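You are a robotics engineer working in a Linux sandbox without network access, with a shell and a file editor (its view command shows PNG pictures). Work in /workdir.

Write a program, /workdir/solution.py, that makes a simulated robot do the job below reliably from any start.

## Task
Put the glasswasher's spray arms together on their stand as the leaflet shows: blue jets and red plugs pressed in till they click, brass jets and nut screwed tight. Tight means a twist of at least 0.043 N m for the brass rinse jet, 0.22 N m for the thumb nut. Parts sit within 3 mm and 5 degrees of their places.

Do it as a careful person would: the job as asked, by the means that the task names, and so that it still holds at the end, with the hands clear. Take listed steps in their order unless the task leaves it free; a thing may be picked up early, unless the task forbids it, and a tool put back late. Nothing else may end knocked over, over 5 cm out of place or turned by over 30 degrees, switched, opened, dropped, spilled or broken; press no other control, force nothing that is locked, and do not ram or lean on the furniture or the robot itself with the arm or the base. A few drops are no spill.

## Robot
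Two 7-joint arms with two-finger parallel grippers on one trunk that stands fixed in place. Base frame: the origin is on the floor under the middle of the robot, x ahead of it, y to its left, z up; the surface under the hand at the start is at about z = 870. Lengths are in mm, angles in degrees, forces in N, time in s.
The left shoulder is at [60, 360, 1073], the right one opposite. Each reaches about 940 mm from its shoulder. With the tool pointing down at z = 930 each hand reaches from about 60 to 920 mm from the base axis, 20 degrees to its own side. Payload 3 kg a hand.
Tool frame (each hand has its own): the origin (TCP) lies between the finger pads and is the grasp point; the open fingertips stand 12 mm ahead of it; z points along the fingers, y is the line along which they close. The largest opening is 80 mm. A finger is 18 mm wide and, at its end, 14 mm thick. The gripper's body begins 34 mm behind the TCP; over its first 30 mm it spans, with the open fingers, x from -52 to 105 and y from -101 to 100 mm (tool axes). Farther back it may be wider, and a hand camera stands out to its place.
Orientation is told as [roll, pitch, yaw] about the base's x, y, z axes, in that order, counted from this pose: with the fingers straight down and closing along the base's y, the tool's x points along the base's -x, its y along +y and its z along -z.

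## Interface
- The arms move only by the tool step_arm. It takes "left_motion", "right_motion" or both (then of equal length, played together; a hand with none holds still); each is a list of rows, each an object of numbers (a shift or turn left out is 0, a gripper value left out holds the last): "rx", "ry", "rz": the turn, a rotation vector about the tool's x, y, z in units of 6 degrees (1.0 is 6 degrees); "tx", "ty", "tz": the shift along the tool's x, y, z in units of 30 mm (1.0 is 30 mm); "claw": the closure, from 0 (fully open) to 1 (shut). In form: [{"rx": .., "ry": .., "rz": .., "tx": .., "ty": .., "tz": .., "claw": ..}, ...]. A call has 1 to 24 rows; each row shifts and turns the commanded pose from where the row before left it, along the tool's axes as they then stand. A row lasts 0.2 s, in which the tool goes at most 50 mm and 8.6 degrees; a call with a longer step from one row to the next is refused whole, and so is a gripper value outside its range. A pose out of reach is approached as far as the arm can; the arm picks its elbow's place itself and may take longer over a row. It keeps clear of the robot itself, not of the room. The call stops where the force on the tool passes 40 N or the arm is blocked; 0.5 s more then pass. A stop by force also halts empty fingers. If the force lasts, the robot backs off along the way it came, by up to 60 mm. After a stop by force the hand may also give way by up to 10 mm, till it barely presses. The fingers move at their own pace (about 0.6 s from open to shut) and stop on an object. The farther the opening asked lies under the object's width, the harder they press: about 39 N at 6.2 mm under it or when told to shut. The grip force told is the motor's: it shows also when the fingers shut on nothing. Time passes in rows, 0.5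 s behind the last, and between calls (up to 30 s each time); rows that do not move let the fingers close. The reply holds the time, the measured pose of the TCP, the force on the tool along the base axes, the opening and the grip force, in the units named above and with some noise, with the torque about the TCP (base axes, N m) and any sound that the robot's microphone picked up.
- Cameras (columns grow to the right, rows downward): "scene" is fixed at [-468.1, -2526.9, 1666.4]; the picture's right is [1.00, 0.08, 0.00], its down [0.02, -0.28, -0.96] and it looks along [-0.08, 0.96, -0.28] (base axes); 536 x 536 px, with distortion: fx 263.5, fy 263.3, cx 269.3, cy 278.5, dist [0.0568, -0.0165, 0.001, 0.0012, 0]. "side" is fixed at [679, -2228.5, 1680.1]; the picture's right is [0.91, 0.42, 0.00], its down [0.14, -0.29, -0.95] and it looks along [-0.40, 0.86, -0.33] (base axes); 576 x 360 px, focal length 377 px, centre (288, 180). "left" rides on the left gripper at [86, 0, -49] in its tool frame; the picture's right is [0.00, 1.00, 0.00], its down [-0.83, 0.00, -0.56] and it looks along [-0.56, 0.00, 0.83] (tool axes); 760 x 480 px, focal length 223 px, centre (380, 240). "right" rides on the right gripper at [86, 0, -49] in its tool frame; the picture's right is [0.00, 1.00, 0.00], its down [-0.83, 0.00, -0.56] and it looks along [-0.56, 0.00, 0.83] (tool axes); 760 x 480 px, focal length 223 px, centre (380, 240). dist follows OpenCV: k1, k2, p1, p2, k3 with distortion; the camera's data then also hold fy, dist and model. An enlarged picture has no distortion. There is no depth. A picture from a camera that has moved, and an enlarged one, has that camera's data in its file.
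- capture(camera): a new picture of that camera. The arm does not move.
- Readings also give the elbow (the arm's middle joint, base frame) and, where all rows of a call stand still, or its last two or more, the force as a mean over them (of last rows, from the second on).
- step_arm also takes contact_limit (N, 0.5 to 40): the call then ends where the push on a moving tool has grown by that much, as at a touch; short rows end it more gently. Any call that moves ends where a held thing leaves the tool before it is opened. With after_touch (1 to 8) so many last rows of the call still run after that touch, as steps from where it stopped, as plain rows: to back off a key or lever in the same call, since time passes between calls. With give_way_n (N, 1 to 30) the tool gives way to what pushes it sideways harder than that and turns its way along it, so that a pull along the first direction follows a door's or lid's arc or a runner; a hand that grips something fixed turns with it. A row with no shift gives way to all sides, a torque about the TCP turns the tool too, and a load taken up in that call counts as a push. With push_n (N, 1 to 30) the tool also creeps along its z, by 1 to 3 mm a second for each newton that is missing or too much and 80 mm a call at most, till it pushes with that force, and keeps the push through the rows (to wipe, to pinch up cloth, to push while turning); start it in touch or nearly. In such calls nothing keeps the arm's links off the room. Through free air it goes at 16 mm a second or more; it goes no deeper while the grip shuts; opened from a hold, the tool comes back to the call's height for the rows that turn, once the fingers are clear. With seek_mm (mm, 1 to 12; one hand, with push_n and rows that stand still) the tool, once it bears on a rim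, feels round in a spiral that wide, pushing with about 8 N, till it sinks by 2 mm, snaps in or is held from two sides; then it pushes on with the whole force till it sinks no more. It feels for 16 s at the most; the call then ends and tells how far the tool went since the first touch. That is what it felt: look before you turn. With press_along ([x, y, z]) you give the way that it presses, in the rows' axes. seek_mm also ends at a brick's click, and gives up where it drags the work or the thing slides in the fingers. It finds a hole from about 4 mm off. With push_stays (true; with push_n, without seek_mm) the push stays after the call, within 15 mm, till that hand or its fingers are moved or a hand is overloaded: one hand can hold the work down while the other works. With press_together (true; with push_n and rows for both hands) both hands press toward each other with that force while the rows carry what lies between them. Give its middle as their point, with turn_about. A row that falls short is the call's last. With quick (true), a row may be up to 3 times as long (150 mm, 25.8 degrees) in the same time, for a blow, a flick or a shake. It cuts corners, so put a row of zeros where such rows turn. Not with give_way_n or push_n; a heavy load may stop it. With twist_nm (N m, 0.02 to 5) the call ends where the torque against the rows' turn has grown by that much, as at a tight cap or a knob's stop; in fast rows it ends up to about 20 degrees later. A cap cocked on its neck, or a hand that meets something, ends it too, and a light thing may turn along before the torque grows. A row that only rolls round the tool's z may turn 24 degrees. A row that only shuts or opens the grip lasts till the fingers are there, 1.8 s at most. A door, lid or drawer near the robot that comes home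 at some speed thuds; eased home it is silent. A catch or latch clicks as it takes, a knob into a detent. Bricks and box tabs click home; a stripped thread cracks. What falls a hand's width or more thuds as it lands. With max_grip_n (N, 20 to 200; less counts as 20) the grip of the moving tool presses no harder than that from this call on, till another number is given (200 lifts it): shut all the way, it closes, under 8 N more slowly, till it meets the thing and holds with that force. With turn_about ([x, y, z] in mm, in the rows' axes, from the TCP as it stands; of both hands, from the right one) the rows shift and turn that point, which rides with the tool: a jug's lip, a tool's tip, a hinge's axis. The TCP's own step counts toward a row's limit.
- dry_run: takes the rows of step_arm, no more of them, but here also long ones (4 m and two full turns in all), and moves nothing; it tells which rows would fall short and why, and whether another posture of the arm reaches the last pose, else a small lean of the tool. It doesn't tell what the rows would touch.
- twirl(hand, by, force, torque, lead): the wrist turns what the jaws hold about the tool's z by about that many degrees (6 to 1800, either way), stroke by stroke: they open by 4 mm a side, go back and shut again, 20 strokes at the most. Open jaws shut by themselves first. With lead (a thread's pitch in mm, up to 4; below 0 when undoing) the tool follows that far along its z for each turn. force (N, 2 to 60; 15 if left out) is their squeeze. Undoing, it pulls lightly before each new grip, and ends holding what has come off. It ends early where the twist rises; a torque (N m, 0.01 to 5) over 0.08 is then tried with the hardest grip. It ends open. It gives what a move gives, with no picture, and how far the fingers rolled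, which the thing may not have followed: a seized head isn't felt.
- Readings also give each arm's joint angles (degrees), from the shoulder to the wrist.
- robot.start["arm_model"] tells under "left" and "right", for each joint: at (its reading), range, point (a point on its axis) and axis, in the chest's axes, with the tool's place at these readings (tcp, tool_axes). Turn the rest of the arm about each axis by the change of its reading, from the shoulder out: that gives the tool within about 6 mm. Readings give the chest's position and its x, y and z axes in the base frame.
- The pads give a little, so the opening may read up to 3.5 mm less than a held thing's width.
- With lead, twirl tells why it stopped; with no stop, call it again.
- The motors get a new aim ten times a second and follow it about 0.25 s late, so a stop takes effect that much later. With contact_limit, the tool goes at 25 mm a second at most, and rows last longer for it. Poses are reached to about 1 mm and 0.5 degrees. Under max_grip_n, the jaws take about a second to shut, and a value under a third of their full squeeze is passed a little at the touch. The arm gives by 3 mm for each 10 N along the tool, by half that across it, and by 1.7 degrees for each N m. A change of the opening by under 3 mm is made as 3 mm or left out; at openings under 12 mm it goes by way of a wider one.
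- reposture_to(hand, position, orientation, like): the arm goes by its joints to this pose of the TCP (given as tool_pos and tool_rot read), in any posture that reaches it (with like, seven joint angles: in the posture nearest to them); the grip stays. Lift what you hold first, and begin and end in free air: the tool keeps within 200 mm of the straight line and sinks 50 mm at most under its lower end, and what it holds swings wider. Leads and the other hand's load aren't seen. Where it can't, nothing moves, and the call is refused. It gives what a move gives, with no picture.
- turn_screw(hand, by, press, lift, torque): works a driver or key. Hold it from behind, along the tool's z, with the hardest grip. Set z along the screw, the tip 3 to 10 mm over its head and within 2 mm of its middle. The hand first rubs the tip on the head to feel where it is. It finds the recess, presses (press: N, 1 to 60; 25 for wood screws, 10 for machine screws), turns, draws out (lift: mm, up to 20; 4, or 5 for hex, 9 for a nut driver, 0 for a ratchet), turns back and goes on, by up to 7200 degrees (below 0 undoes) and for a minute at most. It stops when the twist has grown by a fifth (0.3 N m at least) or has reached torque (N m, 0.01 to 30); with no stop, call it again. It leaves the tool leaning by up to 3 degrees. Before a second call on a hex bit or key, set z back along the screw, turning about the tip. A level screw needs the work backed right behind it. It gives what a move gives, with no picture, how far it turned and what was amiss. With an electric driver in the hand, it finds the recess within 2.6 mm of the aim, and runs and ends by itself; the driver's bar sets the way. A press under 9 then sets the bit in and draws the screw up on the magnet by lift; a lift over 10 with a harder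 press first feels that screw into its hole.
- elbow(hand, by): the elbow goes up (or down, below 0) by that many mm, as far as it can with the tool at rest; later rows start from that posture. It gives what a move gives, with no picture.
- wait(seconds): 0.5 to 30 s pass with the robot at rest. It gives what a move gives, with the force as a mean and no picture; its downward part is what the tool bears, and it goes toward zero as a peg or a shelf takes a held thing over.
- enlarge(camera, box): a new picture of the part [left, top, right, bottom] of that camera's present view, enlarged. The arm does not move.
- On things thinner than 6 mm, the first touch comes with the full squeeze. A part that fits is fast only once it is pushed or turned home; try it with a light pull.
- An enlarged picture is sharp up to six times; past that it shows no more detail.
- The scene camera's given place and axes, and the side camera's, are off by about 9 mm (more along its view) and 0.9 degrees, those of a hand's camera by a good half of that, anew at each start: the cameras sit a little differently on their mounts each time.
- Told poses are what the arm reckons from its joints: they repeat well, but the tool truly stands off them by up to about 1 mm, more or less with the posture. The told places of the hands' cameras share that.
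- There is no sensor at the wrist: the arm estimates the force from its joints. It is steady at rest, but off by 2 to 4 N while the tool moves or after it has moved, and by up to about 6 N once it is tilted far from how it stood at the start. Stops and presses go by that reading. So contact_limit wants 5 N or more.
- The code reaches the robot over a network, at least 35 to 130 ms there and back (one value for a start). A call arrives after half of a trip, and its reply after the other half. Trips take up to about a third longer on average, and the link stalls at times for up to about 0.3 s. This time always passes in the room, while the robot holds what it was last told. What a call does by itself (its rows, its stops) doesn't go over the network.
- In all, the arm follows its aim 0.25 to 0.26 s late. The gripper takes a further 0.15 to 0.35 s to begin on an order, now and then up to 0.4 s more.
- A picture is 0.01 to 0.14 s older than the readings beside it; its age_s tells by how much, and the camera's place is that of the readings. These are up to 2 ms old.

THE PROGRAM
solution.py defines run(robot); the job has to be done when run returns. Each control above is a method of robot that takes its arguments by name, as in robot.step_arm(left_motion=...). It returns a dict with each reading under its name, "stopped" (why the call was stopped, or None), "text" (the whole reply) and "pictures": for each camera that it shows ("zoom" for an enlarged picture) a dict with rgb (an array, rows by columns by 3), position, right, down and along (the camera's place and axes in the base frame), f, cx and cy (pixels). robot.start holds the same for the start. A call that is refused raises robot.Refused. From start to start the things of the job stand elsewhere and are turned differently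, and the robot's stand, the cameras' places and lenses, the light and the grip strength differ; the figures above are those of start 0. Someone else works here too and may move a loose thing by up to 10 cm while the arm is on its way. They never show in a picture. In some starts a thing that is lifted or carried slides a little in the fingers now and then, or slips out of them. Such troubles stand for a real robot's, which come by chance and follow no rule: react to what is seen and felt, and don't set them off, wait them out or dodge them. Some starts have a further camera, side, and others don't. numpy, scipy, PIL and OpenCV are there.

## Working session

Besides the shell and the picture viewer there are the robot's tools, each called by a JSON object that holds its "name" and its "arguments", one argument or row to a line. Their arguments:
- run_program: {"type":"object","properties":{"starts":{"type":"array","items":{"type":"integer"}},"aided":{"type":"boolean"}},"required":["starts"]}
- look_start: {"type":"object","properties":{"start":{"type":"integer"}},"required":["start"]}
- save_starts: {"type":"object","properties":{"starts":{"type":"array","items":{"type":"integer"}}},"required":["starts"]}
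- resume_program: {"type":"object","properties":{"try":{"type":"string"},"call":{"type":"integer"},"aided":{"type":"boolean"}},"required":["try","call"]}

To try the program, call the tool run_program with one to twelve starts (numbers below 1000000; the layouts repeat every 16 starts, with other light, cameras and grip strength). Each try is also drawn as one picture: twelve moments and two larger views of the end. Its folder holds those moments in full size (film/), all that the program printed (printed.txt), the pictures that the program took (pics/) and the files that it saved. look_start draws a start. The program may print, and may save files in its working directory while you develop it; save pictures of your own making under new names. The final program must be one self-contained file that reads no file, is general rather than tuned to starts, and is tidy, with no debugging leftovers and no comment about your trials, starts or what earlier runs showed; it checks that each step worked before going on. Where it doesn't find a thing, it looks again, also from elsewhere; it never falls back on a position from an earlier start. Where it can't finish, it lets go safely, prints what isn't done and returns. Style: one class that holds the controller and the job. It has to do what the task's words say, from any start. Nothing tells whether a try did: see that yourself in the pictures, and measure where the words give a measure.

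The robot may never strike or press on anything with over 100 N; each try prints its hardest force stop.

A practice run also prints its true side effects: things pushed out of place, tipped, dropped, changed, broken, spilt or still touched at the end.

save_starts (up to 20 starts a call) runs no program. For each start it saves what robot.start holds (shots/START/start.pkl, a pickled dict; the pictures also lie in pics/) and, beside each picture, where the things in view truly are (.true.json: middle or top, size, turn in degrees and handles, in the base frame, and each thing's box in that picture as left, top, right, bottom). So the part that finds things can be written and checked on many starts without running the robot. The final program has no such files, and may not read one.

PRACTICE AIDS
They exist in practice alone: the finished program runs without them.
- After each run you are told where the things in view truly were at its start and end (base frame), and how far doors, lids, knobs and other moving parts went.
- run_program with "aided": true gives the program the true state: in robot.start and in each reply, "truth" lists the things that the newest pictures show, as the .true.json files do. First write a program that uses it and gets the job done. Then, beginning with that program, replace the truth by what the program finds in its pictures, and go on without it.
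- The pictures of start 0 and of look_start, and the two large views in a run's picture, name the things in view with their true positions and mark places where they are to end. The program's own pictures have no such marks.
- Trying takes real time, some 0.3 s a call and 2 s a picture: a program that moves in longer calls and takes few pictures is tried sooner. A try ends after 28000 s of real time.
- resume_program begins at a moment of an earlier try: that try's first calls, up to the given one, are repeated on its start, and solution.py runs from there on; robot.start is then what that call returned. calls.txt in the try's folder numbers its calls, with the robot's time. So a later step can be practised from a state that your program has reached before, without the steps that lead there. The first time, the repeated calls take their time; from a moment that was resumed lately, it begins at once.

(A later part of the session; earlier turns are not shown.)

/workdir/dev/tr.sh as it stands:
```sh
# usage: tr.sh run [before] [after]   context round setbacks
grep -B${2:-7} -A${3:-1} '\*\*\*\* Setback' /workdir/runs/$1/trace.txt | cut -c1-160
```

{"name": "run_program", "arguments": {
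  "starts": [48,49,50,51,52,53,54,55,56,57,58,59]
}}

```text
start 48: the program did not end by itself; ended at 132 s after 55 calls; force stops 0; side effects: none; picture: runs/033_start48/film.png
truly, at the start (base frame, mm): thrust ring middle [710.0, -100.0, 891.0], turned -90.0 degrees; wide wash arm middle [846.0, 256.0, 889.0], turned -82.0 degrees; spacer sleeve middle [710.0, -165.0, 889.0], turned -90.0 degrees; narrow rinse arm middle [840.0, -155.0, 887.0], turned -90.0 degrees; spindle washer middle [710.0, -225.0, 888.0], turned -90.0 degrees; push-in jet middle [643.0, 241.0, 885.0], turned 26.0 degrees; push-in jet middle [633.0, 287.0, 885.0], turned 180.0 degrees; push-in jet middle [758.0, 161.0, 885.0], turned -103.0 degrees; push-in jet middle [639.0, 185.0, 885.0], turned 179.0 degrees; push-in jet middle [608.0, 220.0, 879.0], turned -159.0 degrees; push-in jet middle [794.0, 54.0, 885.0], turned 173.0 degrees; flush plug middle [715.0, 325.0, 889.0], turned -90.0 degrees; flush plug middle [770.0, 325.0, 889.0], turned -90.0 degrees; brass rinse jet middle [863.0, 15.0, 885.0], turned -146.0 degrees; brass rinse jet middle [929.0, -192.0, 877.0], turned -35.0 degrees; brass rinse jet middle [622.0, -242.0, 885.0], turned -81.0 degrees
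truly, at the end (base frame, mm): thrust ring middle [705.0, 25.0, 922.0], turned -74.0 degrees; wide wash arm middle [846.0, 256.0, 889.0], turned -82.0 degrees; spacer sleeve middle [710.0, -165.0, 889.0], turned -90.0 degrees; narrow rinse arm middle [840.0, -155.0, 887.0], turned -90.0 degrees; spindle washer middle [710.0, -225.0, 888.0], turned -90.0 degrees; push-in jet middle [643.0, 247.0, 886.0], turned 89.0 degrees; push-in jet middle [631.0, 282.0, 886.0], turned -110.0 degrees; push-in jet middle [755.0, 157.0, 886.0], turned -122.0 degrees; push-in jet middle [635.0, 188.0, 886.0], turned 141.0 degrees; push-in jet middle [608.0, 220.0, 879.0], turned -159.0 degrees; push-in jet middle [794.0, 60.0, 886.0], turned 93.0 degrees; flush plug middle [715.0, 325.0, 889.0], turned -90.0 degrees; flush plug middle [770.0, 325.0, 889.0], turned -90.0 degrees; brass rinse jet middle [860.0, 20.0, 886.0], turned 126.0 degrees; brass rinse jet middle [929.0, -192.0, 877.0], turned -35.0 degrees; brass rinse jet middle [628.0, -241.0, 886.0], turned 8.0 degrees

start 49: the program ran to its end; ended at 1808 s after 723 calls; force stops 0; side effects: none; picture: runs/033_start49/film.png
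truly, at the start (base frame, mm): thrust ring middle [660.0, -200.0, 891.0], turned -90.0 degrees; wide wash arm middle [790.0, 105.0, 889.0], turned -90.0 degrees; spacer sleeve middle [660.0, -265.0, 889.0], turned -90.0 degrees; narrow rinse arm middle [790.0, -255.0, 887.0], turned -90.0 degrees; spindle washer middle [660.0, -325.0, 888.0], turned -90.0 degrees; push-in jet middle [597.0, 82.0, 886.0], turned -64.0 degrees; push-in jet middle [687.0, 166.0, 885.0], turned 169.0 degrees; push-in jet middle [667.0, 24.0, 885.0], turned -166.0 degrees; push-in jet middle [603.0, 141.0, 885.0], turned -179.0 degrees; push-in jet middle [582.0, 217.0, 885.0], turned -173.0 degrees; push-in jet middle [716.0, 28.0, 885.0], turned -122.0 degrees; flush plug middle [665.0, 225.0, 889.0], turned -90.0 degrees; flush plug middle [720.0, 225.0, 889.0], turned -90.0 degrees; brass rinse jet middle [848.0, -272.0, 877.0], turned 104.0 degrees; brass rinse jet middle [739.0, -215.0, 885.0], turned 99.0 degrees; brass rinse jet middle [543.0, -222.0, 878.0], turned -175.0 degrees
truly, at the end (base frame, mm): thrust ring middle [655.0, -75.0, 922.0], turned -82.0 degrees; wide wash arm middle [655.0, -75.0, 937.0], turned -90.0 degrees; spacer sleeve middle [654.0, -75.0, 959.0], turned -107.0 degrees; narrow rinse arm middle [655.0, -75.0, 979.0], turned 180.0 degrees; spindle washer middle [655.0, -75.0, 989.0], turned -60.0 degrees; push-in jet middle [655.0, 1.0, 953.0], turned 96.0 degrees; push-in jet middle [655.0, -181.0, 953.0], turned -79.0 degrees; push-in jet middle [655.0, -151.0, 953.0], turned -110.0 degrees; push-in jet middle [655.0, 31.0, 953.0], turned 120.0 degrees; push-in jet middle [655.0, -29.0, 953.0], turned 50.0 degrees; push-in jet middle [655.0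, -121.0, 953.0], turned -133.0 degrees; flush plug middle [655.0, 62.0, 951.0], turned -82.0 degrees; flush plug middle [655.0, -212.0, 951.0], turned -97.0 degrees; brass rinse jet middle [717.0, -75.0, 993.0], turned 174.0 degrees; brass rinse jet middle [523.0, -74.0, 993.0], turned -155.0 degrees; brass rinse jet middle [787.0, -75.0, 993.0], turned 168.0 degrees
Setback: the left hand did not get through: stopped in row 10 (left hand): the held thing left the tool; the commanded pose is now the measured one.
Setback: the right hand did not get through: stopped in row 14 (right hand): the held thing left the tool; the commanded pose is now the measured one.
Setback: the brass jet does not show in its place.
The spray arms are assembled.
time 1807.8 real 2961 calls 723

start 50: the program ran to its end; ended at 2052 s after 792 calls; force stops 0; side effects: none; picture: runs/033_start50/film.png
truly, at the start (base frame, mm): thrust ring middle [660.0, -150.0, 891.0], turned -90.0 degrees; wide wash arm middle [790.0, 155.0, 889.0], turned -90.0 degrees; spacer sleeve middle [644.0, -207.0, 889.0], turned -23.0 degrees; narrow rinse arm middle [790.0, -205.0, 887.0], turned -90.0 degrees; spindle washer middle [660.0, -275.0, 888.0], turned -90.0 degrees; push-in jet middle [627.0, 264.0, 885.0], turned 174.0 degrees; push-in jet middle [695.0, 200.0, 885.0], turned -161.0 degrees; push-in jet middle [697.0, 100.0, 885.0], turned 56.0 degrees; push-in jet middle [620.0, 133.0, 885.0], turned 111.0 degrees; push-in jet middle [579.0, 160.0, 885.0], turned -76.0 degrees; push-in jet middle [744.0, -17.0, 885.0], turned -121.0 degrees; flush plug middle [665.0, 275.0, 889.0], turned -90.0 degrees; flush plug middle [720.0, 275.0, 889.0], turned -90.0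 degrees; brass rinse jet middle [750.0, -259.0, 885.0], turned 162.0 degrees; brass rinse jet middle [738.0, -159.0, 885.0], turned 30.0 degrees; brass rinse jet middle [720.0, -270.0, 891.0], turned -90.0 degrees
truly, at the end (base frame, mm): thrust ring middle [655.0, -25.0, 922.0], turned -28.0 degrees; wide wash arm middle [655.0, -25.0, 937.0], turned -90.0 degrees; spacer sleeve middle [655.0, -26.0, 959.0], turned -36.0 degrees; narrow rinse arm middle [655.0, -25.0, 979.0], turned 180.0 degrees; spindle washer middle [655.0, -26.0, 989.0], turned -70.0 degrees; push-in jet middle [655.0, 21.0, 953.0], turned 6.0 degrees; push-in jet middle [655.0, 81.0, 953.0], turned 89.0 degrees; push-in jet middle [655.0, -71.0, 953.0], turned -3.0 degrees; push-in jet middle [656.0, -131.0, 953.0], turned -79.0 degrees; push-in jet middle [655.0, -101.0, 953.0], turned -157.0 degrees; push-in jet middle [655.0, 51.0, 953.0], turned 131.0 degrees; flush plug middle [656.0, -162.0, 951.0], turned -116.0 degrees; flush plug middle [655.0, 112.0, 951.0], turned -148.0 degrees; brass rinse jet middle [523.0, -25.0, 993.0], turned 83.0 degrees; brass rinse jet middle [717.0, -25.0, 993.0], turned -56.0 degrees; brass rinse jet middle [593.0, -25.0, 993.0], turned -163.0 degrees
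Setback: the left hand did not get through: stopped in row 10 (left hand): the held thing left the tool; the commanded pose is now the measured one.
Setback: the red plug has shifted between the fingers.
Setback: the right hand was stopped: stopped in row 3 (right hand): the held thing left the tool; the commanded pose is now the measured one.
Setback: the right hand did not get through: stopped in row 11 (right hand): the held thing left the tool; the commanded pose is now the measured one.
The spray arms are assembled.
time 2051.9 real 3345 calls 792

start 51: the program ran to its end; ended at 1835 s after 725 calls; force stops 0; side effects: none; picture: runs/033_start51/film.png
truly, at the start (base frame, mm): thrust ring middle [710.0, -200.0, 891.0], turned -90.0 degrees; wide wash arm middle [832.0, 61.0, 889.0], turned 90.0 degrees; spacer sleeve middle [727.0, -253.0, 889.0], turned 178.0 degrees; narrow rinse arm middle [840.0, -255.0, 887.0], turned -90.0 degrees; spindle washer middle [710.0, -325.0, 888.0], turned -90.0 degrees; push-in jet middle [657.0, 130.0, 885.0], turned -166.0 degrees; push-in jet middle [660.0, 60.0, 886.0], turned -101.0 degrees; push-in jet middle [715.0, 90.0, 891.0], turned -90.0 degrees; push-in jet middle [618.0, 61.0, 886.0], turned 142.0 degrees; push-in jet middle [623.0, 245.0, 885.0], turned 163.0 degrees; push-in jet middle [747.0, 16.0, 885.0], turned -128.0 degrees; flush plug middle [715.0, 225.0, 889.0], turned -90.0 degrees; flush plug middle [770.0, 225.0, 889.0], turned -90.0 degrees; brass rinse jet middle [770.0, -240.0, 891.0], turned -90.0 degrees; brass rinse jet middle [881.0, -274.0, 885.0], turned 96.0 degrees; brass rinse jet middle [882.0, -322.0, 885.0], turned 87.0 degrees
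truly, at the end (base frame, mm): thrust ring middle [705.0, -75.0, 922.0], turned -112.0 degrees; wide wash arm middle [705.0, -75.0, 937.0], turned 90.0 degrees; spacer sleeve middle [705.0, -75.0, 959.0], turned -130.0 degrees; narrow rinse arm middle [705.0, -74.0, 979.0], turned 180.0 degrees; spindle washer middle [706.0, -75.0, 989.0], turned -69.0 degrees; push-in jet middle [706.0, 31.0, 953.0], turned 126.0 degrees; push-in jet middle [705.0, -151.0, 953.0], turned -157.0 degrees; push-in jet middle [705.0, -29.0, 953.0], turned -41.0 degrees; push-in jet middle [705.0, -181.0, 953.0], turned 118.0 degrees; push-in jet middle [705.0, 1.0, 953.0], turned 123.0 degrees; push-in jet middle [705.0, -121.0, 953.0], turned -133.0 degrees; flush plug middle [706.0, 62.0, 951.0], turned -101.0 degrees; flush plug middle [705.0, -212.0, 951.0], turned -167.0 degrees; brass rinse jet middle [767.0, -74.0, 993.0], turned -150.0 degrees; brass rinse jet middle [643.0, -74.0, 993.0], turned 10.0 degrees; brass rinse jet middle [837.0, -74.0, 993.0], turned 48.0 degrees
The spray arms are assembled.
time 1834.8 real 3090 calls 725

start 52: the program ran to its end; ended at 1387 s after 721 calls; force stops 0; side effects: none; picture: runs/033_start52/film.png
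truly, at the start (base frame, mm): thrust ring middle [710.0, -150.0, 891.0], turned -90.0 degrees; wide wash arm middle [840.0, 155.0, 889.0], turned -90.0 degrees; spacer sleeve middle [710.0, -215.0, 889.0], turned -90.0 degrees; narrow rinse arm middle [840.0, -205.0, 887.0], turned -90.0 degrees; spindle washer middle [710.0, -275.0, 888.0], turned -90.0 degrees; push-in jet middle [621.0, 166.0, 885.0], turned 105.0 degrees; push-in jet middle [650.0, 188.0, 886.0], turned 157.0 degrees; push-in jet middle [724.0, 68.0, 885.0], turned -111.0 degrees; push-in jet middle [685.0, 174.0, 885.0], turned 143.0 degrees; push-in jet middle [714.0, 332.0, 885.0], turned 137.0 degrees; push-in jet middle [791.0, 69.0, 885.0], turned 139.0 degrees; flush plug middle [715.0, 275.0, 889.0], turned -90.0 degrees; flush plug middle [770.0, 275.0, 889.0], turned -90.0 degrees; brass rinse jet middle [781.0, -160.0, 886.0], turned 24.0 degrees; brass rinse jet middle [908.0, -188.0, 877.0], turned -13.0 degrees; brass rinse jet middle [665.0, -254.0, 885.0], turned 0.0 degrees
truly, at the end (base frame, mm): thrust ring middle [705.0, -25.0, 922.0], turned -83.0 degrees; wide wash arm middle [705.0, -26.0, 937.0], turned -45.0 degrees; spacer sleeve middle [710.0, -215.0, 889.0], turned -90.0 degrees; narrow rinse arm middle [840.0, -205.0, 887.0], turned -90.0 degrees; spindle washer middle [710.0, -275.0, 888.0], turned -90.0 degrees; push-in jet middle [630.0, 50.0, 953.0], turned 177.0 degrees; push-in jet middle [651.0, 28.0, 953.0], turned -157.0 degrees; push-in jet middle [672.0, 7.0, 953.0], turned 71.0 degrees; push-in jet middle [737.0, -58.0, 953.0], turned -146.0 degrees; push-in jet middle [714.0, 332.0, 885.0], turned 137.0 degrees; push-in jet middle [758.0,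 -80.0, 953.0], turned -127.0 degrees; flush plug middle [715.0, 275.0, 889.0], turned -90.0 degrees; flush plug middle [770.0, 275.0, 889.0], turned -90.0 degrees; brass rinse jet middle [781.0, -160.0, 886.0], turned 24.0 degrees; brass rinse jet middle [533.0, -163.0, 878.0], turned 22.0 degrees; brass rinse jet middle [665.0, -254.0, 885.0], turned 0.0 degrees
Setback: no blue jet was to be reached.
Setback: no blue jet was to be reached.
Setback: no blue jet was to be reached.
Setback: no blue jet was to be reached.
Setback: no blue jet was to be reached.
Setback: no blue jet was to be reached.
Setback: no blue jet was to be reached.
Setback: no blue jet was to be reached.
Setback: no blue jet was to be reached.
Setback: no blue jet was to be reached.
Not done: 1 x blue jet, 2 x red plug, 1 x green sleeve, 1 x narrow arm, 4 x brass jet, 1 x washer, 1 x thumb nut, setting the arms crosswise.
time 1386.7 real 2232 calls 721

start 53: the program ran to its end; ended at 1831 s after 735 calls; force stops 0; side effects: none; picture: runs/033_start53/film.png
truly, at the start (base frame, mm): thrust ring middle [710.0, -100.0, 891.0], turned -90.0 degrees; wide wash arm middle [840.0, 205.0, 889.0], turned -90.0 degrees; spacer sleeve middle [710.0, -165.0, 889.0], turned -90.0 degrees; narrow rinse arm middle [846.0, -180.0, 887.0], turned -94.0 degrees; spindle washer middle [710.0, -225.0, 888.0], turned -90.0 degrees; push-in jet middle [668.0, 215.0, 885.0], turned 62.0 degrees; push-in jet middle [659.0, 164.0, 885.0], turned -99.0 degrees; push-in jet middle [794.0, 123.0, 885.0], turned 57.0 degrees; push-in jet middle [649.0, 280.0, 885.0], turned -169.0 degrees; push-in jet middle [673.0, 127.0, 885.0], turned -88.0 degrees; push-in jet middle [753.0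, 114.0, 885.0], turned 81.0 degrees; flush plug middle [715.0, 325.0, 889.0], turned -90.0 degrees; flush plug middle [770.0, 325.0, 889.0], turned -90.0 degrees; brass rinse jet middle [797.0, -195.0, 885.0], turned 114.0 degrees; brass rinse jet middle [841.0, 25.0, 885.0], turned 52.0 degrees; brass rinse jet middle [641.0, -177.0, 885.0], turned 172.0 degrees
truly, at the end (base frame, mm): thrust ring middle [705.0, 25.0, 922.0], turned -58.0 degrees; wide wash arm middle [705.0, 25.0, 937.0], turned -90.0 degrees; spacer sleeve middle [705.0, 25.0, 959.0], turned -74.0 degrees; narrow rinse arm middle [705.0, 24.0, 979.0], turned 0.0 degrees; spindle washer middle [705.0, 24.0, 989.0], turned 30.0 degrees; push-in jet middle [705.0, -51.0, 953.0], turned -88.0 degrees; push-in jet middle [705.0, 131.0, 953.0], turned 42.0 degrees; push-in jet middle [705.0, -21.0, 953.0], turned -49.0 degrees; push-in jet middle [705.0, -81.0, 953.0], turned -148.0 degrees; push-in jet middle [705.0, 71.0, 953.0], turned 42.0 degrees; push-in jet middle [705.0, 101.0, 953.0], turned 156.0 degrees; flush plug middle [705.0, 162.0, 951.0], turned -106.0 degrees; flush plug middle [706.0, -112.0, 951.0], turned -130.0 degrees; brass rinse jet middle [767.0, 23.0, 993.0], turned -42.0 degrees; brass rinse jet middle [643.0, 24.0, 993.0], turned 124.0 degrees; brass rinse jet middle [837.0, 23.0, 993.0], turned 150.0 degrees
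Setback: the blue jet is not where it was.
Setback: the narrow arm did not go in.
The spray arms are assembled.
time 1831.1 real 3005 calls 735

start 54: the program ran to its end; ended at 1549 s after 645 calls; force stops 0; side effects: none; picture: runs/033_start54/film.png
truly, at the start (base frame, mm): thrust ring middle [610.0, 0.0, 891.0], turned -90.0 degrees; wide wash arm middle [740.0, 305.0, 889.0], turned -90.0 degrees; spacer sleeve middle [617.0, -71.0, 889.0], turned -163.0 degrees; narrow rinse arm middle [740.0, -55.0, 887.0], turned -90.0 degrees; spindle washer middle [610.0, -125.0, 888.0], turned -90.0 degrees; push-in jet middle [556.0, 398.0, 885.0], turned -178.0 degrees; push-in jet middle [520.0, 263.0, 886.0], turned 84.0 degrees; push-in jet middle [695.0, 208.0, 885.0], turned -174.0 degrees; push-in jet middle [563.0, 228.0, 885.0], turned -169.0 degrees; push-in jet middle [551.0, 280.0, 885.0], turned 155.0 degrees; push-in jet middle [670.0, 290.0, 891.0], turned -90.0 degrees; flush plug middle [615.0, 425.0, 889.0], turned -90.0 degrees; flush plug middle [670.0, 425.0, 889.0], turned -90.0 degrees; brass rinse jet middle [650.0, -3.0, 885.0], turned -152.0 degrees; brass rinse jet middle [811.0, -72.0, 877.0], turned 59.0 degrees; brass rinse jet middle [648.0, -129.0, 885.0], turned 102.0 degrees
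truly, at the end (base frame, mm): thrust ring middle [605.0, 124.0, 922.0], turned -109.0 degrees; wide wash arm middle [605.0, 124.0, 937.0], turned -90.0 degrees; spacer sleeve middle [605.0, 125.0, 959.0], turned -137.0 degrees; narrow rinse arm middle [605.0, 125.0, 979.0], turned 0.0 degrees; spindle washer middle [606.0, 125.0, 989.0], turned -49.0 degrees; push-in jet middle [605.0, 170.0, 953.0], turned 60.0 degrees; push-in jet middle [605.0, 200.0, 953.0], turned 120.0 degrees; push-in jet middle [605.0, 48.0, 953.0], turned -133.0 degrees; push-in jet middle [606.0, 18.0, 953.0], turned -95.0 degrees; push-in jet middle [605.0, 230.0, 953.0], turned 104.0 degrees; push-in jet middle [605.0, 78.0, 953.0], turned -127.0 degrees; flush plug middle [606.0, -13.0, 951.0], turned -132.0 degrees; flush plug middle [605.0, 261.0, 951.0], turned -122.0 degrees; brass rinse jet middle [667.0, 125.0, 993.0], turned -167.0 degrees; brass rinse jet middle [543.0, 126.0, 993.0], turned -89.0 degrees; brass rinse jet middle [473.0, 126.0, 993.0], turned -128.0 degrees
The spray arms are assembled.
time 1549.5 real 2567 calls 645

start 55: the program ran to its end; ended at 1750 s after 718 calls; force stops 0; side effects: none; picture: runs/033_start55/film.png
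truly, at the start (base frame, mm): thrust ring middle [660.0, -250.0, 891.0], turned -90.0 degrees; wide wash arm middle [803.0, 78.0, 889.0], turned -88.0 degrees; spacer sleeve middle [733.0, -236.0, 889.0], turned 0.0 degrees; narrow rinse arm middle [790.0, -305.0, 887.0], turned -90.0 degrees; spindle washer middle [660.0, -375.0, 888.0], turned -90.0 degrees; push-in jet middle [600.0, 128.0, 886.0], turned 166.0 degrees; push-in jet middle [600.0, -20.0, 885.0], turned -173.0 degrees; push-in jet middle [744.0, -27.0, 886.0], turned -20.0 degrees; push-in jet middle [675.0, 230.0, 885.0], turned -28.0 degrees; push-in jet middle [610.0, 176.0, 885.0], turned 172.0 degrees; push-in jet middle [659.0, 11.0, 886.0], turned -135.0 degrees; flush plug middle [665.0, 175.0, 889.0], turned -90.0 degrees; flush plug middle [720.0, 175.0, 889.0], turned -90.0 degrees; brass rinse jet middle [870.0, -303.0, 877.0], turned 179.0 degrees; brass rinse jet middle [690.0, -313.0, 887.0], turned -180.0 degrees; brass rinse jet middle [592.0, -305.0, 885.0], turned 57.0 degrees
truly, at the end (base frame, mm): thrust ring middle [655.0, -125.0, 922.0], turned -72.0 degrees; wide wash arm middle [655.0, -125.0, 937.0], turned -90.0 degrees; spacer sleeve middle [655.0, -126.0, 959.0], turned -19.0 degrees; narrow rinse arm middle [655.0, -126.0, 979.0], turned -180.0 degrees; spindle washer middle [656.0, -125.0, 989.0], turned -80.0 degrees; push-in jet middle [655.0, -19.0, 953.0], turned 147.0 degrees; push-in jet middle [654.0, -201.0, 953.0], turned -127.0 degrees; push-in jet middle [654.0, -231.0, 953.0], turned -40.0 degrees; push-in jet middle [655.0, -171.0, 953.0], turned -73.0 degrees; push-in jet middle [655.0, -79.0, 953.0], turned 53.0 degrees; push-in jet middle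 [655.0, -49.0, 953.0], turned 48.0 degrees; flush plug middle [654.0, -262.0, 951.0], turned -69.0 degrees; flush plug middle [655.0, 12.0, 951.0], turned -105.0 degrees; brass rinse jet middle [787.0, -126.0, 993.0], turned -8.0 degrees; brass rinse jet middle [717.0, -126.0, 993.0], turned 51.0 degrees; brass rinse jet middle [523.0, -126.0, 993.0], turned 152.0 degrees
Setback: the red plug has shifted between the fingers.
The spray arms are assembled.
time 1750.3 real 2757 calls 718

start 56: the program ran to its end; ended at 1888 s after 779 calls; force stops 0; side effects: none; picture: runs/033_start56/film.png
truly, at the start (base frame, mm): thrust ring middle [710.0, -250.0, 891.0], turned -90.0 degrees; wide wash arm middle [840.0, 55.0, 889.0], turned -90.0 degrees; spacer sleeve middle [861.0, -131.0, 889.0], turned 101.0 degrees; narrow rinse arm middle [840.0, -305.0, 887.0], turned -90.0 degrees; spindle washer middle [710.0, -375.0, 888.0], turned -90.0 degrees; push-in jet middle [635.0, 71.0, 885.0], turned 147.0 degrees; push-in jet middle [651.0, 29.0, 885.0], turned 147.0 degrees; push-in jet middle [795.0, -27.0, 885.0], turned 175.0 degrees; push-in jet middle [633.0, 133.0, 885.0], turned -109.0 degrees; push-in jet middle [665.0, 158.0, 885.0], turned -139.0 degrees; push-in jet middle [793.0, -93.0, 885.0], turned 149.0 degrees; flush plug middle [715.0, 175.0, 889.0], turned -90.0 degrees; flush plug middle [770.0, 175.0, 889.0], turned -90.0 degrees; brass rinse jet middle [900.0, -299.0, 877.0], turned -97.0 degrees; brass rinse jet middle [935.0, -312.0, 877.0], turned -127.0 degrees; brass rinse jet middle [628.0, -302.0, 885.0], turned -65.0 degrees
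truly, at the end (base frame, mm): thrust ring middle [705.0, -125.0, 922.0], turned -69.0 degrees; wide wash arm middle [705.0, -125.0, 937.0], turned -90.0 degrees; spacer sleeve middle [705.0, -125.0, 959.0], turned 100.0 degrees; narrow rinse arm middle [705.0, -125.0, 979.0], turned -180.0 degrees; spindle washer middle [705.0, -126.0, 989.0], turned -90.0 degrees; push-in jet middle [705.0, -19.0, 953.0], turned 107.0 degrees; push-in jet middle [705.0, -201.0, 953.0], turned -166.0 degrees; push-in jet middle [705.0, -171.0, 953.0], turned -107.0 degrees; push-in jet middle [705.0, -79.0, 953.0], turned 133.0 degrees; push-in jet middle [705.0, -49.0, 953.0], turned -170.0 degrees; push-in jet middle [705.0, -231.0, 953.0], turned -161.0 degrees; flush plug middle [705.0, -262.0, 951.0], turned -85.0 degrees; flush plug middle [705.0, 12.0, 951.0], turned -135.0 degrees; brass rinse jet middle [767.0, -124.0, 993.0], turned 59.0 degrees; brass rinse jet middle [643.0, -125.0, 993.0], turned 16.0 degrees; brass rinse jet middle [837.0, -124.0, 993.0], turned -143.0 degrees
Setback: the brass jet is not where it was.
Setback: the brass jet does not show in its place.
Setback: the narrow arm is not as it was.
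Setback: the brass jet does not show in its place.
The spray arms are assembled.
time 1888.3 real 3065 calls 779

start 57: the program did not end by itself; ended at 251 s after 107 calls; force stops 0; side effects: none; picture: runs/033_start57/film.png
truly, at the start (base frame, mm): thrust ring middle [610.0, -150.0, 891.0], turned -90.0 degrees; wide wash arm middle [740.0, 155.0, 889.0], turned -90.0 degrees; spacer sleeve middle [797.0, -264.0, 885.0], turned 157.0 degrees; narrow rinse arm middle [740.0, -205.0, 887.0], turned -90.0 degrees; spindle washer middle [610.0, -275.0, 888.0], turned -90.0 degrees; push-in jet middle [609.0, 322.0, 885.0], turned -144.0 degrees; push-in jet middle [626.0, 375.0, 877.0], turned 25.0 degrees; push-in jet middle [687.0, 91.0, 886.0], turned 116.0 degrees; push-in jet middle [579.0, 247.0, 885.0], turned 155.0 degrees; push-in jet middle [559.0, 81.0, 885.0], turned 166.0 degrees; push-in jet middle [636.0, 152.0, 885.0], turned 161.0 degrees; flush plug middle [615.0, 275.0, 889.0], turned -90.0 degrees; flush plug middle [670.0, 275.0, 889.0], turned -90.0 degrees; brass rinse jet middle [811.0, -27.0, 877.0], turned -66.0 degrees; brass rinse jet middle [626.0, -224.0, 885.0], turned 77.0 degrees; brass rinse jet middle [565.0, -244.0, 885.0], turned 116.0 degrees
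truly, at the end (base frame, mm): thrust ring middle [605.0, -25.0, 922.0], turned -73.0 degrees; wide wash arm middle [605.0, -24.0, 937.0], turned -90.0 degrees; spacer sleeve middle [797.0, -264.0, 885.0], turned 157.0 degrees; narrow rinse arm middle [740.0, -205.0, 887.0], turned -90.0 degrees; spindle washer middle [610.0, -275.0, 888.0], turned -90.0 degrees; push-in jet middle [445.0, 253.0, 877.0], turned -120.0 degrees; push-in jet middle [626.0, 375.0, 877.0], turned 25.0 degrees; push-in jet middle [687.0, 91.0, 886.0], turned 116.0 degrees; push-in jet middle [579.0, 247.0, 885.0], turned 155.0 degrees; push-in jet middle [559.0, 81.0, 885.0], turned 166.0 degrees; push-in jet middle [443.0, -21.0, 878.0], turned 115.0 degrees; flush plug middle [615.0, 275.0, 889.0], turned -90.0 degrees; flush plug middle [670.0, 275.0, 889.0], turned -90.0 degrees; brass rinse jet middle [811.0, -27.0, 877.0], turned -66.0 degrees; brass rinse jet middle [626.0, -224.0, 885.0], turned 77.0 degrees; brass rinse jet middle [565.0, -244.0, 885.0], turned 116.0 degrees

start 58: the program ran to its end; ended at 1725 s after 673 calls; force stops 0; side effects: none; picture: runs/033_start58/film.png
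truly, at the start (base frame, mm): thrust ring middle [710.0, -200.0, 891.0], turned -90.0 degrees; wide wash arm middle [842.0, 148.0, 889.0], turned 84.0 degrees; spacer sleeve middle [710.0, -265.0, 889.0], turned -90.0 degrees; narrow rinse arm middle [840.0, -255.0, 887.0], turned -90.0 degrees; spindle washer middle [710.0, -325.0, 888.0], turned -90.0 degrees; push-in jet middle [640.0, 115.0, 885.0], turned 121.0 degrees; push-in jet middle [664.0, 149.0, 886.0], turned -100.0 degrees; push-in jet middle [692.0, 20.0, 885.0], turned 107.0 degrees; push-in jet middle [627.0, 188.0, 886.0], turned -165.0 degrees; push-in jet middle [649.0, 63.0, 886.0], turned -88.0 degrees; push-in jet middle [808.0, 49.0, 885.0], turned 131.0 degrees; flush plug middle [715.0, 225.0, 889.0], turned -90.0 degrees; flush plug middle [770.0, 225.0, 889.0], turned -90.0 degrees; brass rinse jet middle [793.0, -190.0, 885.0], turned 136.0 degrees; brass rinse jet middle [876.0, -291.0, 886.0], turned 179.0 degrees; brass rinse jet middle [570.0, -275.0, 878.0], turned -129.0 degrees
truly, at the end (base frame, mm): thrust ring middle [705.0, -74.0, 922.0], turned -79.0 degrees; wide wash arm middle [705.0, -74.0, 937.0], turned 90.0 degrees; spacer sleeve middle [705.0, -75.0, 959.0], turned -114.0 degrees; narrow rinse arm middle [705.0, -74.0, 979.0], turned 180.0 degrees; spindle washer middle [706.0, -75.0, 989.0], turned -70.0 degrees; push-in jet middle [705.0, -28.0, 953.0], turned 81.0 degrees; push-in jet middle [705.0, 32.0, 953.0], turned 142.0 degrees; push-in jet middle [705.0, -120.0, 953.0], turned -111.0 degrees; push-in jet middle [705.0, 2.0, 953.0], turned 74.0 degrees; push-in jet middle [705.0, -150.0, 953.0], turned -131.0 degrees; push-in jet middle [705.0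, -180.0, 953.0], turned -90.0 degrees; flush plug middle [705.0, 63.0, 951.0], turned -110.0 degrees; flush plug middle [705.0, -211.0, 951.0], turned 149.0 degrees; brass rinse jet middle [643.0, -74.0, 993.0], turned 29.0 degrees; brass rinse jet middle [837.0, -75.0, 993.0], turned 173.0 degrees; brass rinse jet middle [573.0, -74.0, 993.0], turned 51.0 degrees
The spray arms are assembled.
time 1724.6 real 2858 calls 673

start 59: the program ran to its end; ended at 1700 s after 680 calls; force stops 0; side effects: none; picture: runs/033_start59/film.png
truly, at the start (base frame, mm): thrust ring middle [660.0, -200.0, 891.0], turned -90.0 degrees; wide wash arm middle [790.0, 105.0, 889.0], turned -90.0 degrees; spacer sleeve middle [634.0, -255.0, 889.0], turned -160.0 degrees; narrow rinse arm middle [790.0, -255.0, 887.0], turned -90.0 degrees; spindle washer middle [660.0, -325.0, 888.0], turned -90.0 degrees; push-in jet middle [595.0, 41.0, 885.0], turned 147.0 degrees; push-in jet middle [744.0, 150.0, 885.0], turned 128.0 degrees; push-in jet middle [702.0, 50.0, 885.0], turned 104.0 degrees; push-in jet middle [637.0, 34.0, 885.0], turned -18.0 degrees; push-in jet middle [590.0, 106.0, 885.0], turned -179.0 degrees; push-in jet middle [720.0, 90.0, 891.0], turned -90.0 degrees; flush plug middle [665.0, 225.0, 889.0], turned -90.0 degrees; flush plug middle [720.0, 225.0, 889.0], turned -90.0 degrees; brass rinse jet middle [749.0, -240.0, 885.0], turned 90.0 degrees; brass rinse jet middle [719.0, -171.0, 885.0], turned 100.0 degrees; brass rinse jet middle [625.0, -319.0, 885.0], turned 104.0 degrees
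truly, at the end (base frame, mm): thrust ring middle [655.0, -75.0, 922.0], turned -24.0 degrees; wide wash arm middle [655.0, -75.0, 937.0], turned -90.0 degrees; spacer sleeve middle [655.0, -75.0, 959.0], turned -153.0 degrees; narrow rinse arm middle [655.0, -75.0, 979.0], turned 0.0 degrees; spindle washer middle [656.0, -75.0, 989.0], turned -79.0 degrees; push-in jet middle [655.0, -181.0, 953.0], turned -131.0 degrees; push-in jet middle [656.0, 31.0, 953.0], turned 141.0 degrees; push-in jet middle [655.0, -151.0, 953.0], turned -88.0 degrees; push-in jet middle [655.0, -121.0, 953.0], turned -155.0 degrees; push-in jet middle [656.0, 1.0, 953.0], turned 31.0 degrees; push-in jet middle [655.0, -29.0, 953.0], turned -129.0 degrees; flush plug middle [656.0, 62.0, 951.0], turned -106.0 degrees; flush plug middle [654.0, -212.0, 951.0], turned -96.0 degrees; brass rinse jet middle [523.0, -74.0, 993.0], turned 108.0 degrees; brass rinse jet middle [717.0, -75.0, 993.0], turned -29.0 degrees; brass rinse jet middle [787.0, -75.0, 993.0], turned -81.0 degrees
The spray arms are assembled.
time 1699.7 real 2710 calls 680
```

```bash
cd /workdir; free -m; for n in 48 57; do echo "== $n"; ls -la runs/033_start$n; cat runs/033_start$n/printed.txt | tail; tail -5 runs/033_start$n/trace.txt; tail -3 runs/033_start$n/calls.txt | cut -c1-300; done; dmesg 2>/dev/null | tail
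```

```text
               total        used        free      shared  buff/cache   available
Mem:            3984         343        3585          13         294        3641
Swap:              0           0           0
== 48
total 14004
drwxr-xr-x  4 agent agent     4096 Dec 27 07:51 .
drwxr-xr-x 97 agent agent     4096 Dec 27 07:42 ..
-rw-r--r--  1 agent agent     1014 Jan  1  1970 calls.txt
drwxr-xr-x  2 agent agent     4096 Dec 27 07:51 film
-rw-r--r--  1 agent agent  1049967 Jan  1  1970 film.png
-rw-r--r--  1 agent agent 11839069 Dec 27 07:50 log.pkl
drwxr-xr-x  2 agent agent     4096 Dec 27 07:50 pics
-rw-r--r--  1 agent agent        0 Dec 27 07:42 printed.txt
-rw-r--r--  1 agent agent  1311782 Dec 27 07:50 snaps.pkl
-rw-r--r--  1 agent agent   104004 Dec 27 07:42 solution.py
-rw-r--r--  1 agent agent      652 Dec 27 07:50 trace.txt
[49 125s]   seat [-0.0, -0.0, 40.0] t0.1 h0.0 s0.63
[50 125s]   held [-3.7, 0.0, 6.1] p-0.3 y-0.0 -> [-4.0, 0.0, 6.2] p-0.2 y-0.4 s0.60
[52 130s]   lower 0.7 [-0.2, -0.3] [-0.8, 0.3, 0.4] 
[55 132s]   seat [-0.0, 0.2, 39.9] t0.1 h-0.0 s0.61
[55 132s]   gap -0.44 t1.2 s0.77
53 130.8 s step_arm
54 132.2 s step_arm
55 132.3 s enlarge
== 57
total 19636
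drwxr-xr-x  4 agent agent     4096 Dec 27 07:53 .
drwxr-xr-x 97 agent agent     4096 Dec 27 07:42 ..
-rw-r--r--  1 agent agent     2043 Jan  1  1970 calls.txt
drwxr-xr-x  2 agent agent     4096 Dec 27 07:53 film
-rw-r--r--  1 agent agent  1191034 Jan  1  1970 film.png
-rw-r--r--  1 agent agent 15168879 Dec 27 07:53 log.pkl
drwxr-xr-x  2 agent agent     4096 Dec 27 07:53 pics
-rw-r--r--  1 agent agent        0 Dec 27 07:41 printed.txt
-rw-r--r--  1 agent agent  3604829 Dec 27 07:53 snaps.pkl
-rw-r--r--  1 agent agent   104004 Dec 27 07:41 solution.py
-rw-r--r--  1 agent agent     2204 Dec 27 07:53 trace.txt
[98 240s]   lower -0.2 [0.7, 0.3] [-0.4, 0.2, 1.3] 
[100 242s]   got [3.9, 348.0, 39.7, -0.3, -54.2] w14.9 True
[100 242s] DOWN
[101 242s]   held [3.9, 0.0, 7.7] p-90.3 y-0.0 -> [3.6, -0.1, 7.6] p-90.2 y0.2 s0.63
[105 248s]   lower 0.5 [0.4, 0.4] [-0.8, -1.8, 1.6] 
105 248.5 s step_arm
106 249.9 s step_arm
107 251.4 s step_arm
```

```bash
cd /workdir; grep -nE "SURVEY|way|UNCOVER|Setback" runs/033_start52/trace.txt | cut -c1-220 | head -20
```

```text
1:[38 74s] SURVEY [705.1 -25.2 878.1] missing []
12:[55 122s] in the way ['brass jet [202.2, -164.4, -0.4] t90 h-107 s0.84', 'blue jet [12.3, 361.4, -0.4] t90 h46 s0.81', 'blue jet [-18.8, 199.4, 7.6] t90 h52 s0.61', 'blue jet [17.5, 93.4, 7.6] t90 h160 s0.40', 'blue j
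20:[72 172s] in the way ['brass jet [202.2, -164.4, -0.4] t90 h-107 s0.84', 'blue jet [12.3, 361.4, -0.4] t90 h46 s0.81', 'blue jet [-18.8, 199.4, 7.6] t90 h52 s0.61', 'blue jet [17.5, 93.4, 7.6] t90 h160 s0.40']
28:[89 219s] in the way ['brass jet [202.2, -164.4, -0.4] t90 h-107 s0.84', 'blue jet [12.3, 361.4, -0.4] t90 h46 s0.81', 'blue jet [-18.8, 199.4, 7.6] t90 h52 s0.61']
36:[106 257s] in the way ['brass jet [202.2, -164.4, -0.4] t90 h-107 s0.84', 'blue jet [12.3, 361.4, -0.4] t90 h46 s0.81']
44:[125 304s] in the way ['blue jet [12.3, 361.4, -0.4] t90 h46 s0.81']
135:[330 647s] UNCOVER blue jet ['blue jet [12.3, 361.4, -0.4] t90 h46 s0.81']
140:**** Setback: no blue jet was to be reached.
142:[352 688s] in the way ['blue jet [12.3, 361.4, -0.4] t90 h46 s0.81']
147:[371 726s] UNCOVER blue jet ['blue jet [12.3, 361.4, -0.4] t90 h46 s0.81']
152:**** Setback: no blue jet was to be reached.
154:[393 765s] in the way ['blue jet [12.3, 361.4, -0.4] t90 h46 s0.81']
159:[412 804s] UNCOVER blue jet ['blue jet [12.3, 361.4, -0.4] t90 h46 s0.81']
164:**** Setback: no blue jet was to be reached.
166:[434 842s] in the way ['blue jet [12.3, 361.4, -0.4] t90 h46 s0.81']
171:[453 881s] UNCOVER blue jet ['blue jet [12.3, 361.4, -0.4] t90 h46 s0.81']
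176:**** Setback: no blue jet was to be reached.
178:[475 919s] in the way ['blue jet [12.3, 361.4, -0.4] t90 h46 s0.81']
183:[494 958s] UNCOVER blue jet ['blue jet [12.3, 361.4, -0.4] t90 h46 s0.81']
188:**** Setback: no blue jet was to be reached.
```

```bash
cd /workdir; for n in 49 56; do echo "=== $n"; sh dev/tr.sh 033_start$n 8 8 | cut -c1-170; done
```

```text
=== 49
[279 552s]   gap -0.11 t0.7 s0.69
[279 552s] PICK blue jet [31.6, 239.8, 7.5] t90 h-98 s0.84 left [31.8, 241.1, 13.0, 0.0, -178.4] o31 c21
[283 560s]   seen blue jet [31.9, 240.2, 7.7] t90 h-101 s0.76
[285 566s]   lower -0.3 [-0.2, -0.4] [0.9, 2.6, -0.1] 
[287 569s]   got [34.9, 240.4, 41.8, 0.0, -181.3] w20.2 False
[287 569s] DOWN
[290 569s]   held [-3.0, -3.7, 9.2] p-90.0 y57.3 -> [-3.0, -3.7, 9.2] p-90.0 y57.3 s0.20
[292 573s]   !! step_arm thud stopped in row 10 (left hand): the held thing left the tool; the commanded pose is now the measured one
**** Setback: the left hand did not get through: stopped in row 10 (left hand): the held thing left the tool; the commanded pose is now the measured one.
[297 581s]   inspect [0. 0. 0.] ['91.6/0.5'] s0.63
[305 590s] SURVEY [655.1 -74.9 877.9] missing []
[305 590s] PICK blue jet [-33.8, 178.9, 7.7] t90 h-46 s0.64 left [-34.6, 179.8, 17.7, -15.0, -46.2] o25 c17
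[309 618s]   seen blue jet [-33.8, 178.9, 7.6] t90 h-46 s0.66
[311 624s]   lower 0.4 [0.0, -0.1] [0.8, 1.6, 1.3] 
[313 626s]   got [-34.4, 179.4, 43.9, -15.0, -46.1] w14.6 True
[313 626s] DOWN
[314 626s]   held [6.4, 0.0, 9.2] p-104.8 y-0.0 -> [6.9, 0.1, 8.8] p-104.8 y-0.5 s0.64
--
[538 1132s]   held [6.4, -4.0, 8.8] p68.2 y57.3 -> [7.1, -4.0, 8.4] p-1.0 y57.3 s0.52
[542 1141s]   lower 0.3 [0.3, 0.5] [2.8, 0.4, 3.2] 
[544 1144s] PICK brass jet [-161.5, -66.5, -0.5] t89 h45 s0.92 right [-156.9, -61.9, 7.6, 45.0, 45.0] o25 c10
[548 1152s]   seen brass jet [-165.4, -61.6, -0.3] t90 h45 s0.81
[550 1158s]   lower -0.5 [0.2, -0.1] [1.2, 0.8, 1.7] 
[552 1160s]   got [-160.8, -57.1, 31.7, 45.0, 45.5] w14.9 True
[552 1160s] IN -132 [-11.2, -137.4, 125.8, -45.0, 50.0] lack0.9
[554 1163s]   !! step_arm thud stopped in row 14 (right hand): the held thing left the tool; the commanded pose is now the measured one
**** Setback: the right hand did not get through: stopped in row 14 (right hand): the held thing left the tool; the commanded pose is now the measured one.
[557 1166s]   inspect [0. 0. 0.] ['90.9/0.3', '87.3/0.4'] s0.62
[561 1171s]   seat [-6.2, -132.1, 111.4] t0.4 h87.2 s0.69
**** Setback: the brass jet does not show in its place.
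[564 1174s]   inspect [0. 0. 0.] ['90.8/0.4', '87.2/0.7'] s0.65
[570 1177s] SURVEY [655.1 -74.9 877.9] missing []
[570 1177s] PICK brass jet [83.2, -140.5, 7.6] t90 h-171 s0.88 right [88.6, -139.6, 15.5, 0.0, 188.8] o25 c19
[575 1219s]   seen brass jet [82.9, -140.8, 7.6] t90 h-170 s0.88
[579 1227s]   lower 0.3 [0.3, -0.5] [1.8, 1.6, -0.8] 
[581 1230s]   got [88.4, -140.2, 40.9, 0.2, 189.6] w14.8 True
[581 1230s] DOWN
[582 1230s]   held [-0.8, 0.0, 8.3] p-89.8 y-0.0 -> [-0.9, 0.0, 8.6] p-89.4 y-0.6 s0.78
=== 56
[62 170s] IN 0 [0.1, 0.1, 96.4, -0.3, 39.7] lack50.7
[65 172s]   seat [-0.0, -0.1, 40.0] t0.0 h0.0 s0.67
[66 172s]   held [0.1, 0.0, 6.7] p-0.3 y-0.0 -> [0.4, -0.1, 6.5] p-0.5 y0.2 s0.56
[68 177s]   lower 1.0 [0.8, -0.3] [1.1, 0.7, -0.6] 
[71 179s]   seat [0.0, -0.3, 40.2] t0.0 h0.0 s0.65
[71 179s]   gap 0.11 t0.1 s0.79
[71 179s] in the way ['brass jet [229.4, -187.0, -0.3] t90 h-127 s0.92']
[71 179s] PICK brass jet [229.4, -187.0, -0.3] t90 h-127 s0.92 right [227.0, -186.4, 7.8, 35.0, 183.1] o30 c30
**** Setback: the brass jet is not where it was.
[80 210s]   inspect [0. 0. 0.] [] s0.67
[86 213s] SURVEY [ 705.2 -124.8  878. ] missing []
[86 213s] in the way ['brass jet [201.5, -261.9, -0.3] t90 h-65 s0.97', 'blue jet [83.6, 97.2, 7.5] t90 h-92 s0.54']
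[86 213s] PICK blue jet [83.6, 97.2, 7.5] t90 h-92 s0.54 right [83.7, 98.4, 17.3, -15.0, -2.4] o30 c17
[90 269s]   seen blue jet [84.6, 96.7, 7.6] t90 h-91 s0.79
[92 275s]   lower 0.2 [0.8, 0.4] [-0.1, 1.2, 0.7] 
[94 278s]   got [85.3, 98.1, 42.3, -15.3, -1.2] w19.9 False
[94 278s] DOWN
--
[538 991s]   seat [-2.6, -62.3, 110.9] t0.3 h87.8 s0.60
[538 991s]   gap 3.81 t0.6 s0.76
[540 995s]   lower 0.6 [0.2, 0.5] [1.0, -0.4, -0.2] 
[541 1056s]   twirl 1020.0 7 None 
[542 1081s]   twirl 112.0 3 the twist at the wrist rose to the torque asked for 
[543 1093s]   twirl 2.0 2 the twist at the wrist rose to the torque asked for 
[543 1093s]   screw right True
[547 1096s]   seat [-2.2, -62.4, 110.9] t0.3 h88.0 s0.41
**** Setback: the brass jet does not show in its place.
[550 1098s]   inspect [0. 0. 0.] ['89.2/0.3', '81.7/0.4'] s0.65
**** Setback: the narrow arm is not as it was.
[557 1106s]   inspect [0. 0. 0.] ['89.2/0.4', '81.9/0.3'] s0.66
[561 1109s]   seat [-3.2, -62.6, 110.3] t0.2 h87.2 s0.59
**** Setback: the brass jet does not show in its place.
[564 1112s]   inspect [0. 0. 0.] ['89.1/0.3', '81.7/0.1'] s0.66
[564 1112s] PICK brass jet [-81.4, -181.6, 7.7] t90 h-53 s0.58 right [-78.6, -187.5, 15.3, 50.0, -63.2] o27 c13
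[568 1120s]   seen brass jet [-81.0, -181.5, 7.5] t90 h-53 s0.82
[570 1126s]   lower -0.2 [0.1, 0.3] [-1.4, 0.8, 2.7] 
[572 1128s]   got [-78.3, -187.4, 40.3, 49.6, -63.8] w15.1 True
[572 1128s] IN 132 [14.7, 123.3, 125.3, -40.4, 60.0] lack0.0
[576 1134s]   seat [19.1, 130.1, 111.0] t0.6 h81.8 s0.68
[578 1136s]   held [1.6, -0.0, 13.7] p-40.4 y0.1 -> [2.6, 0.2, 14.0] p-43.6 y-2.2 s0.55
```

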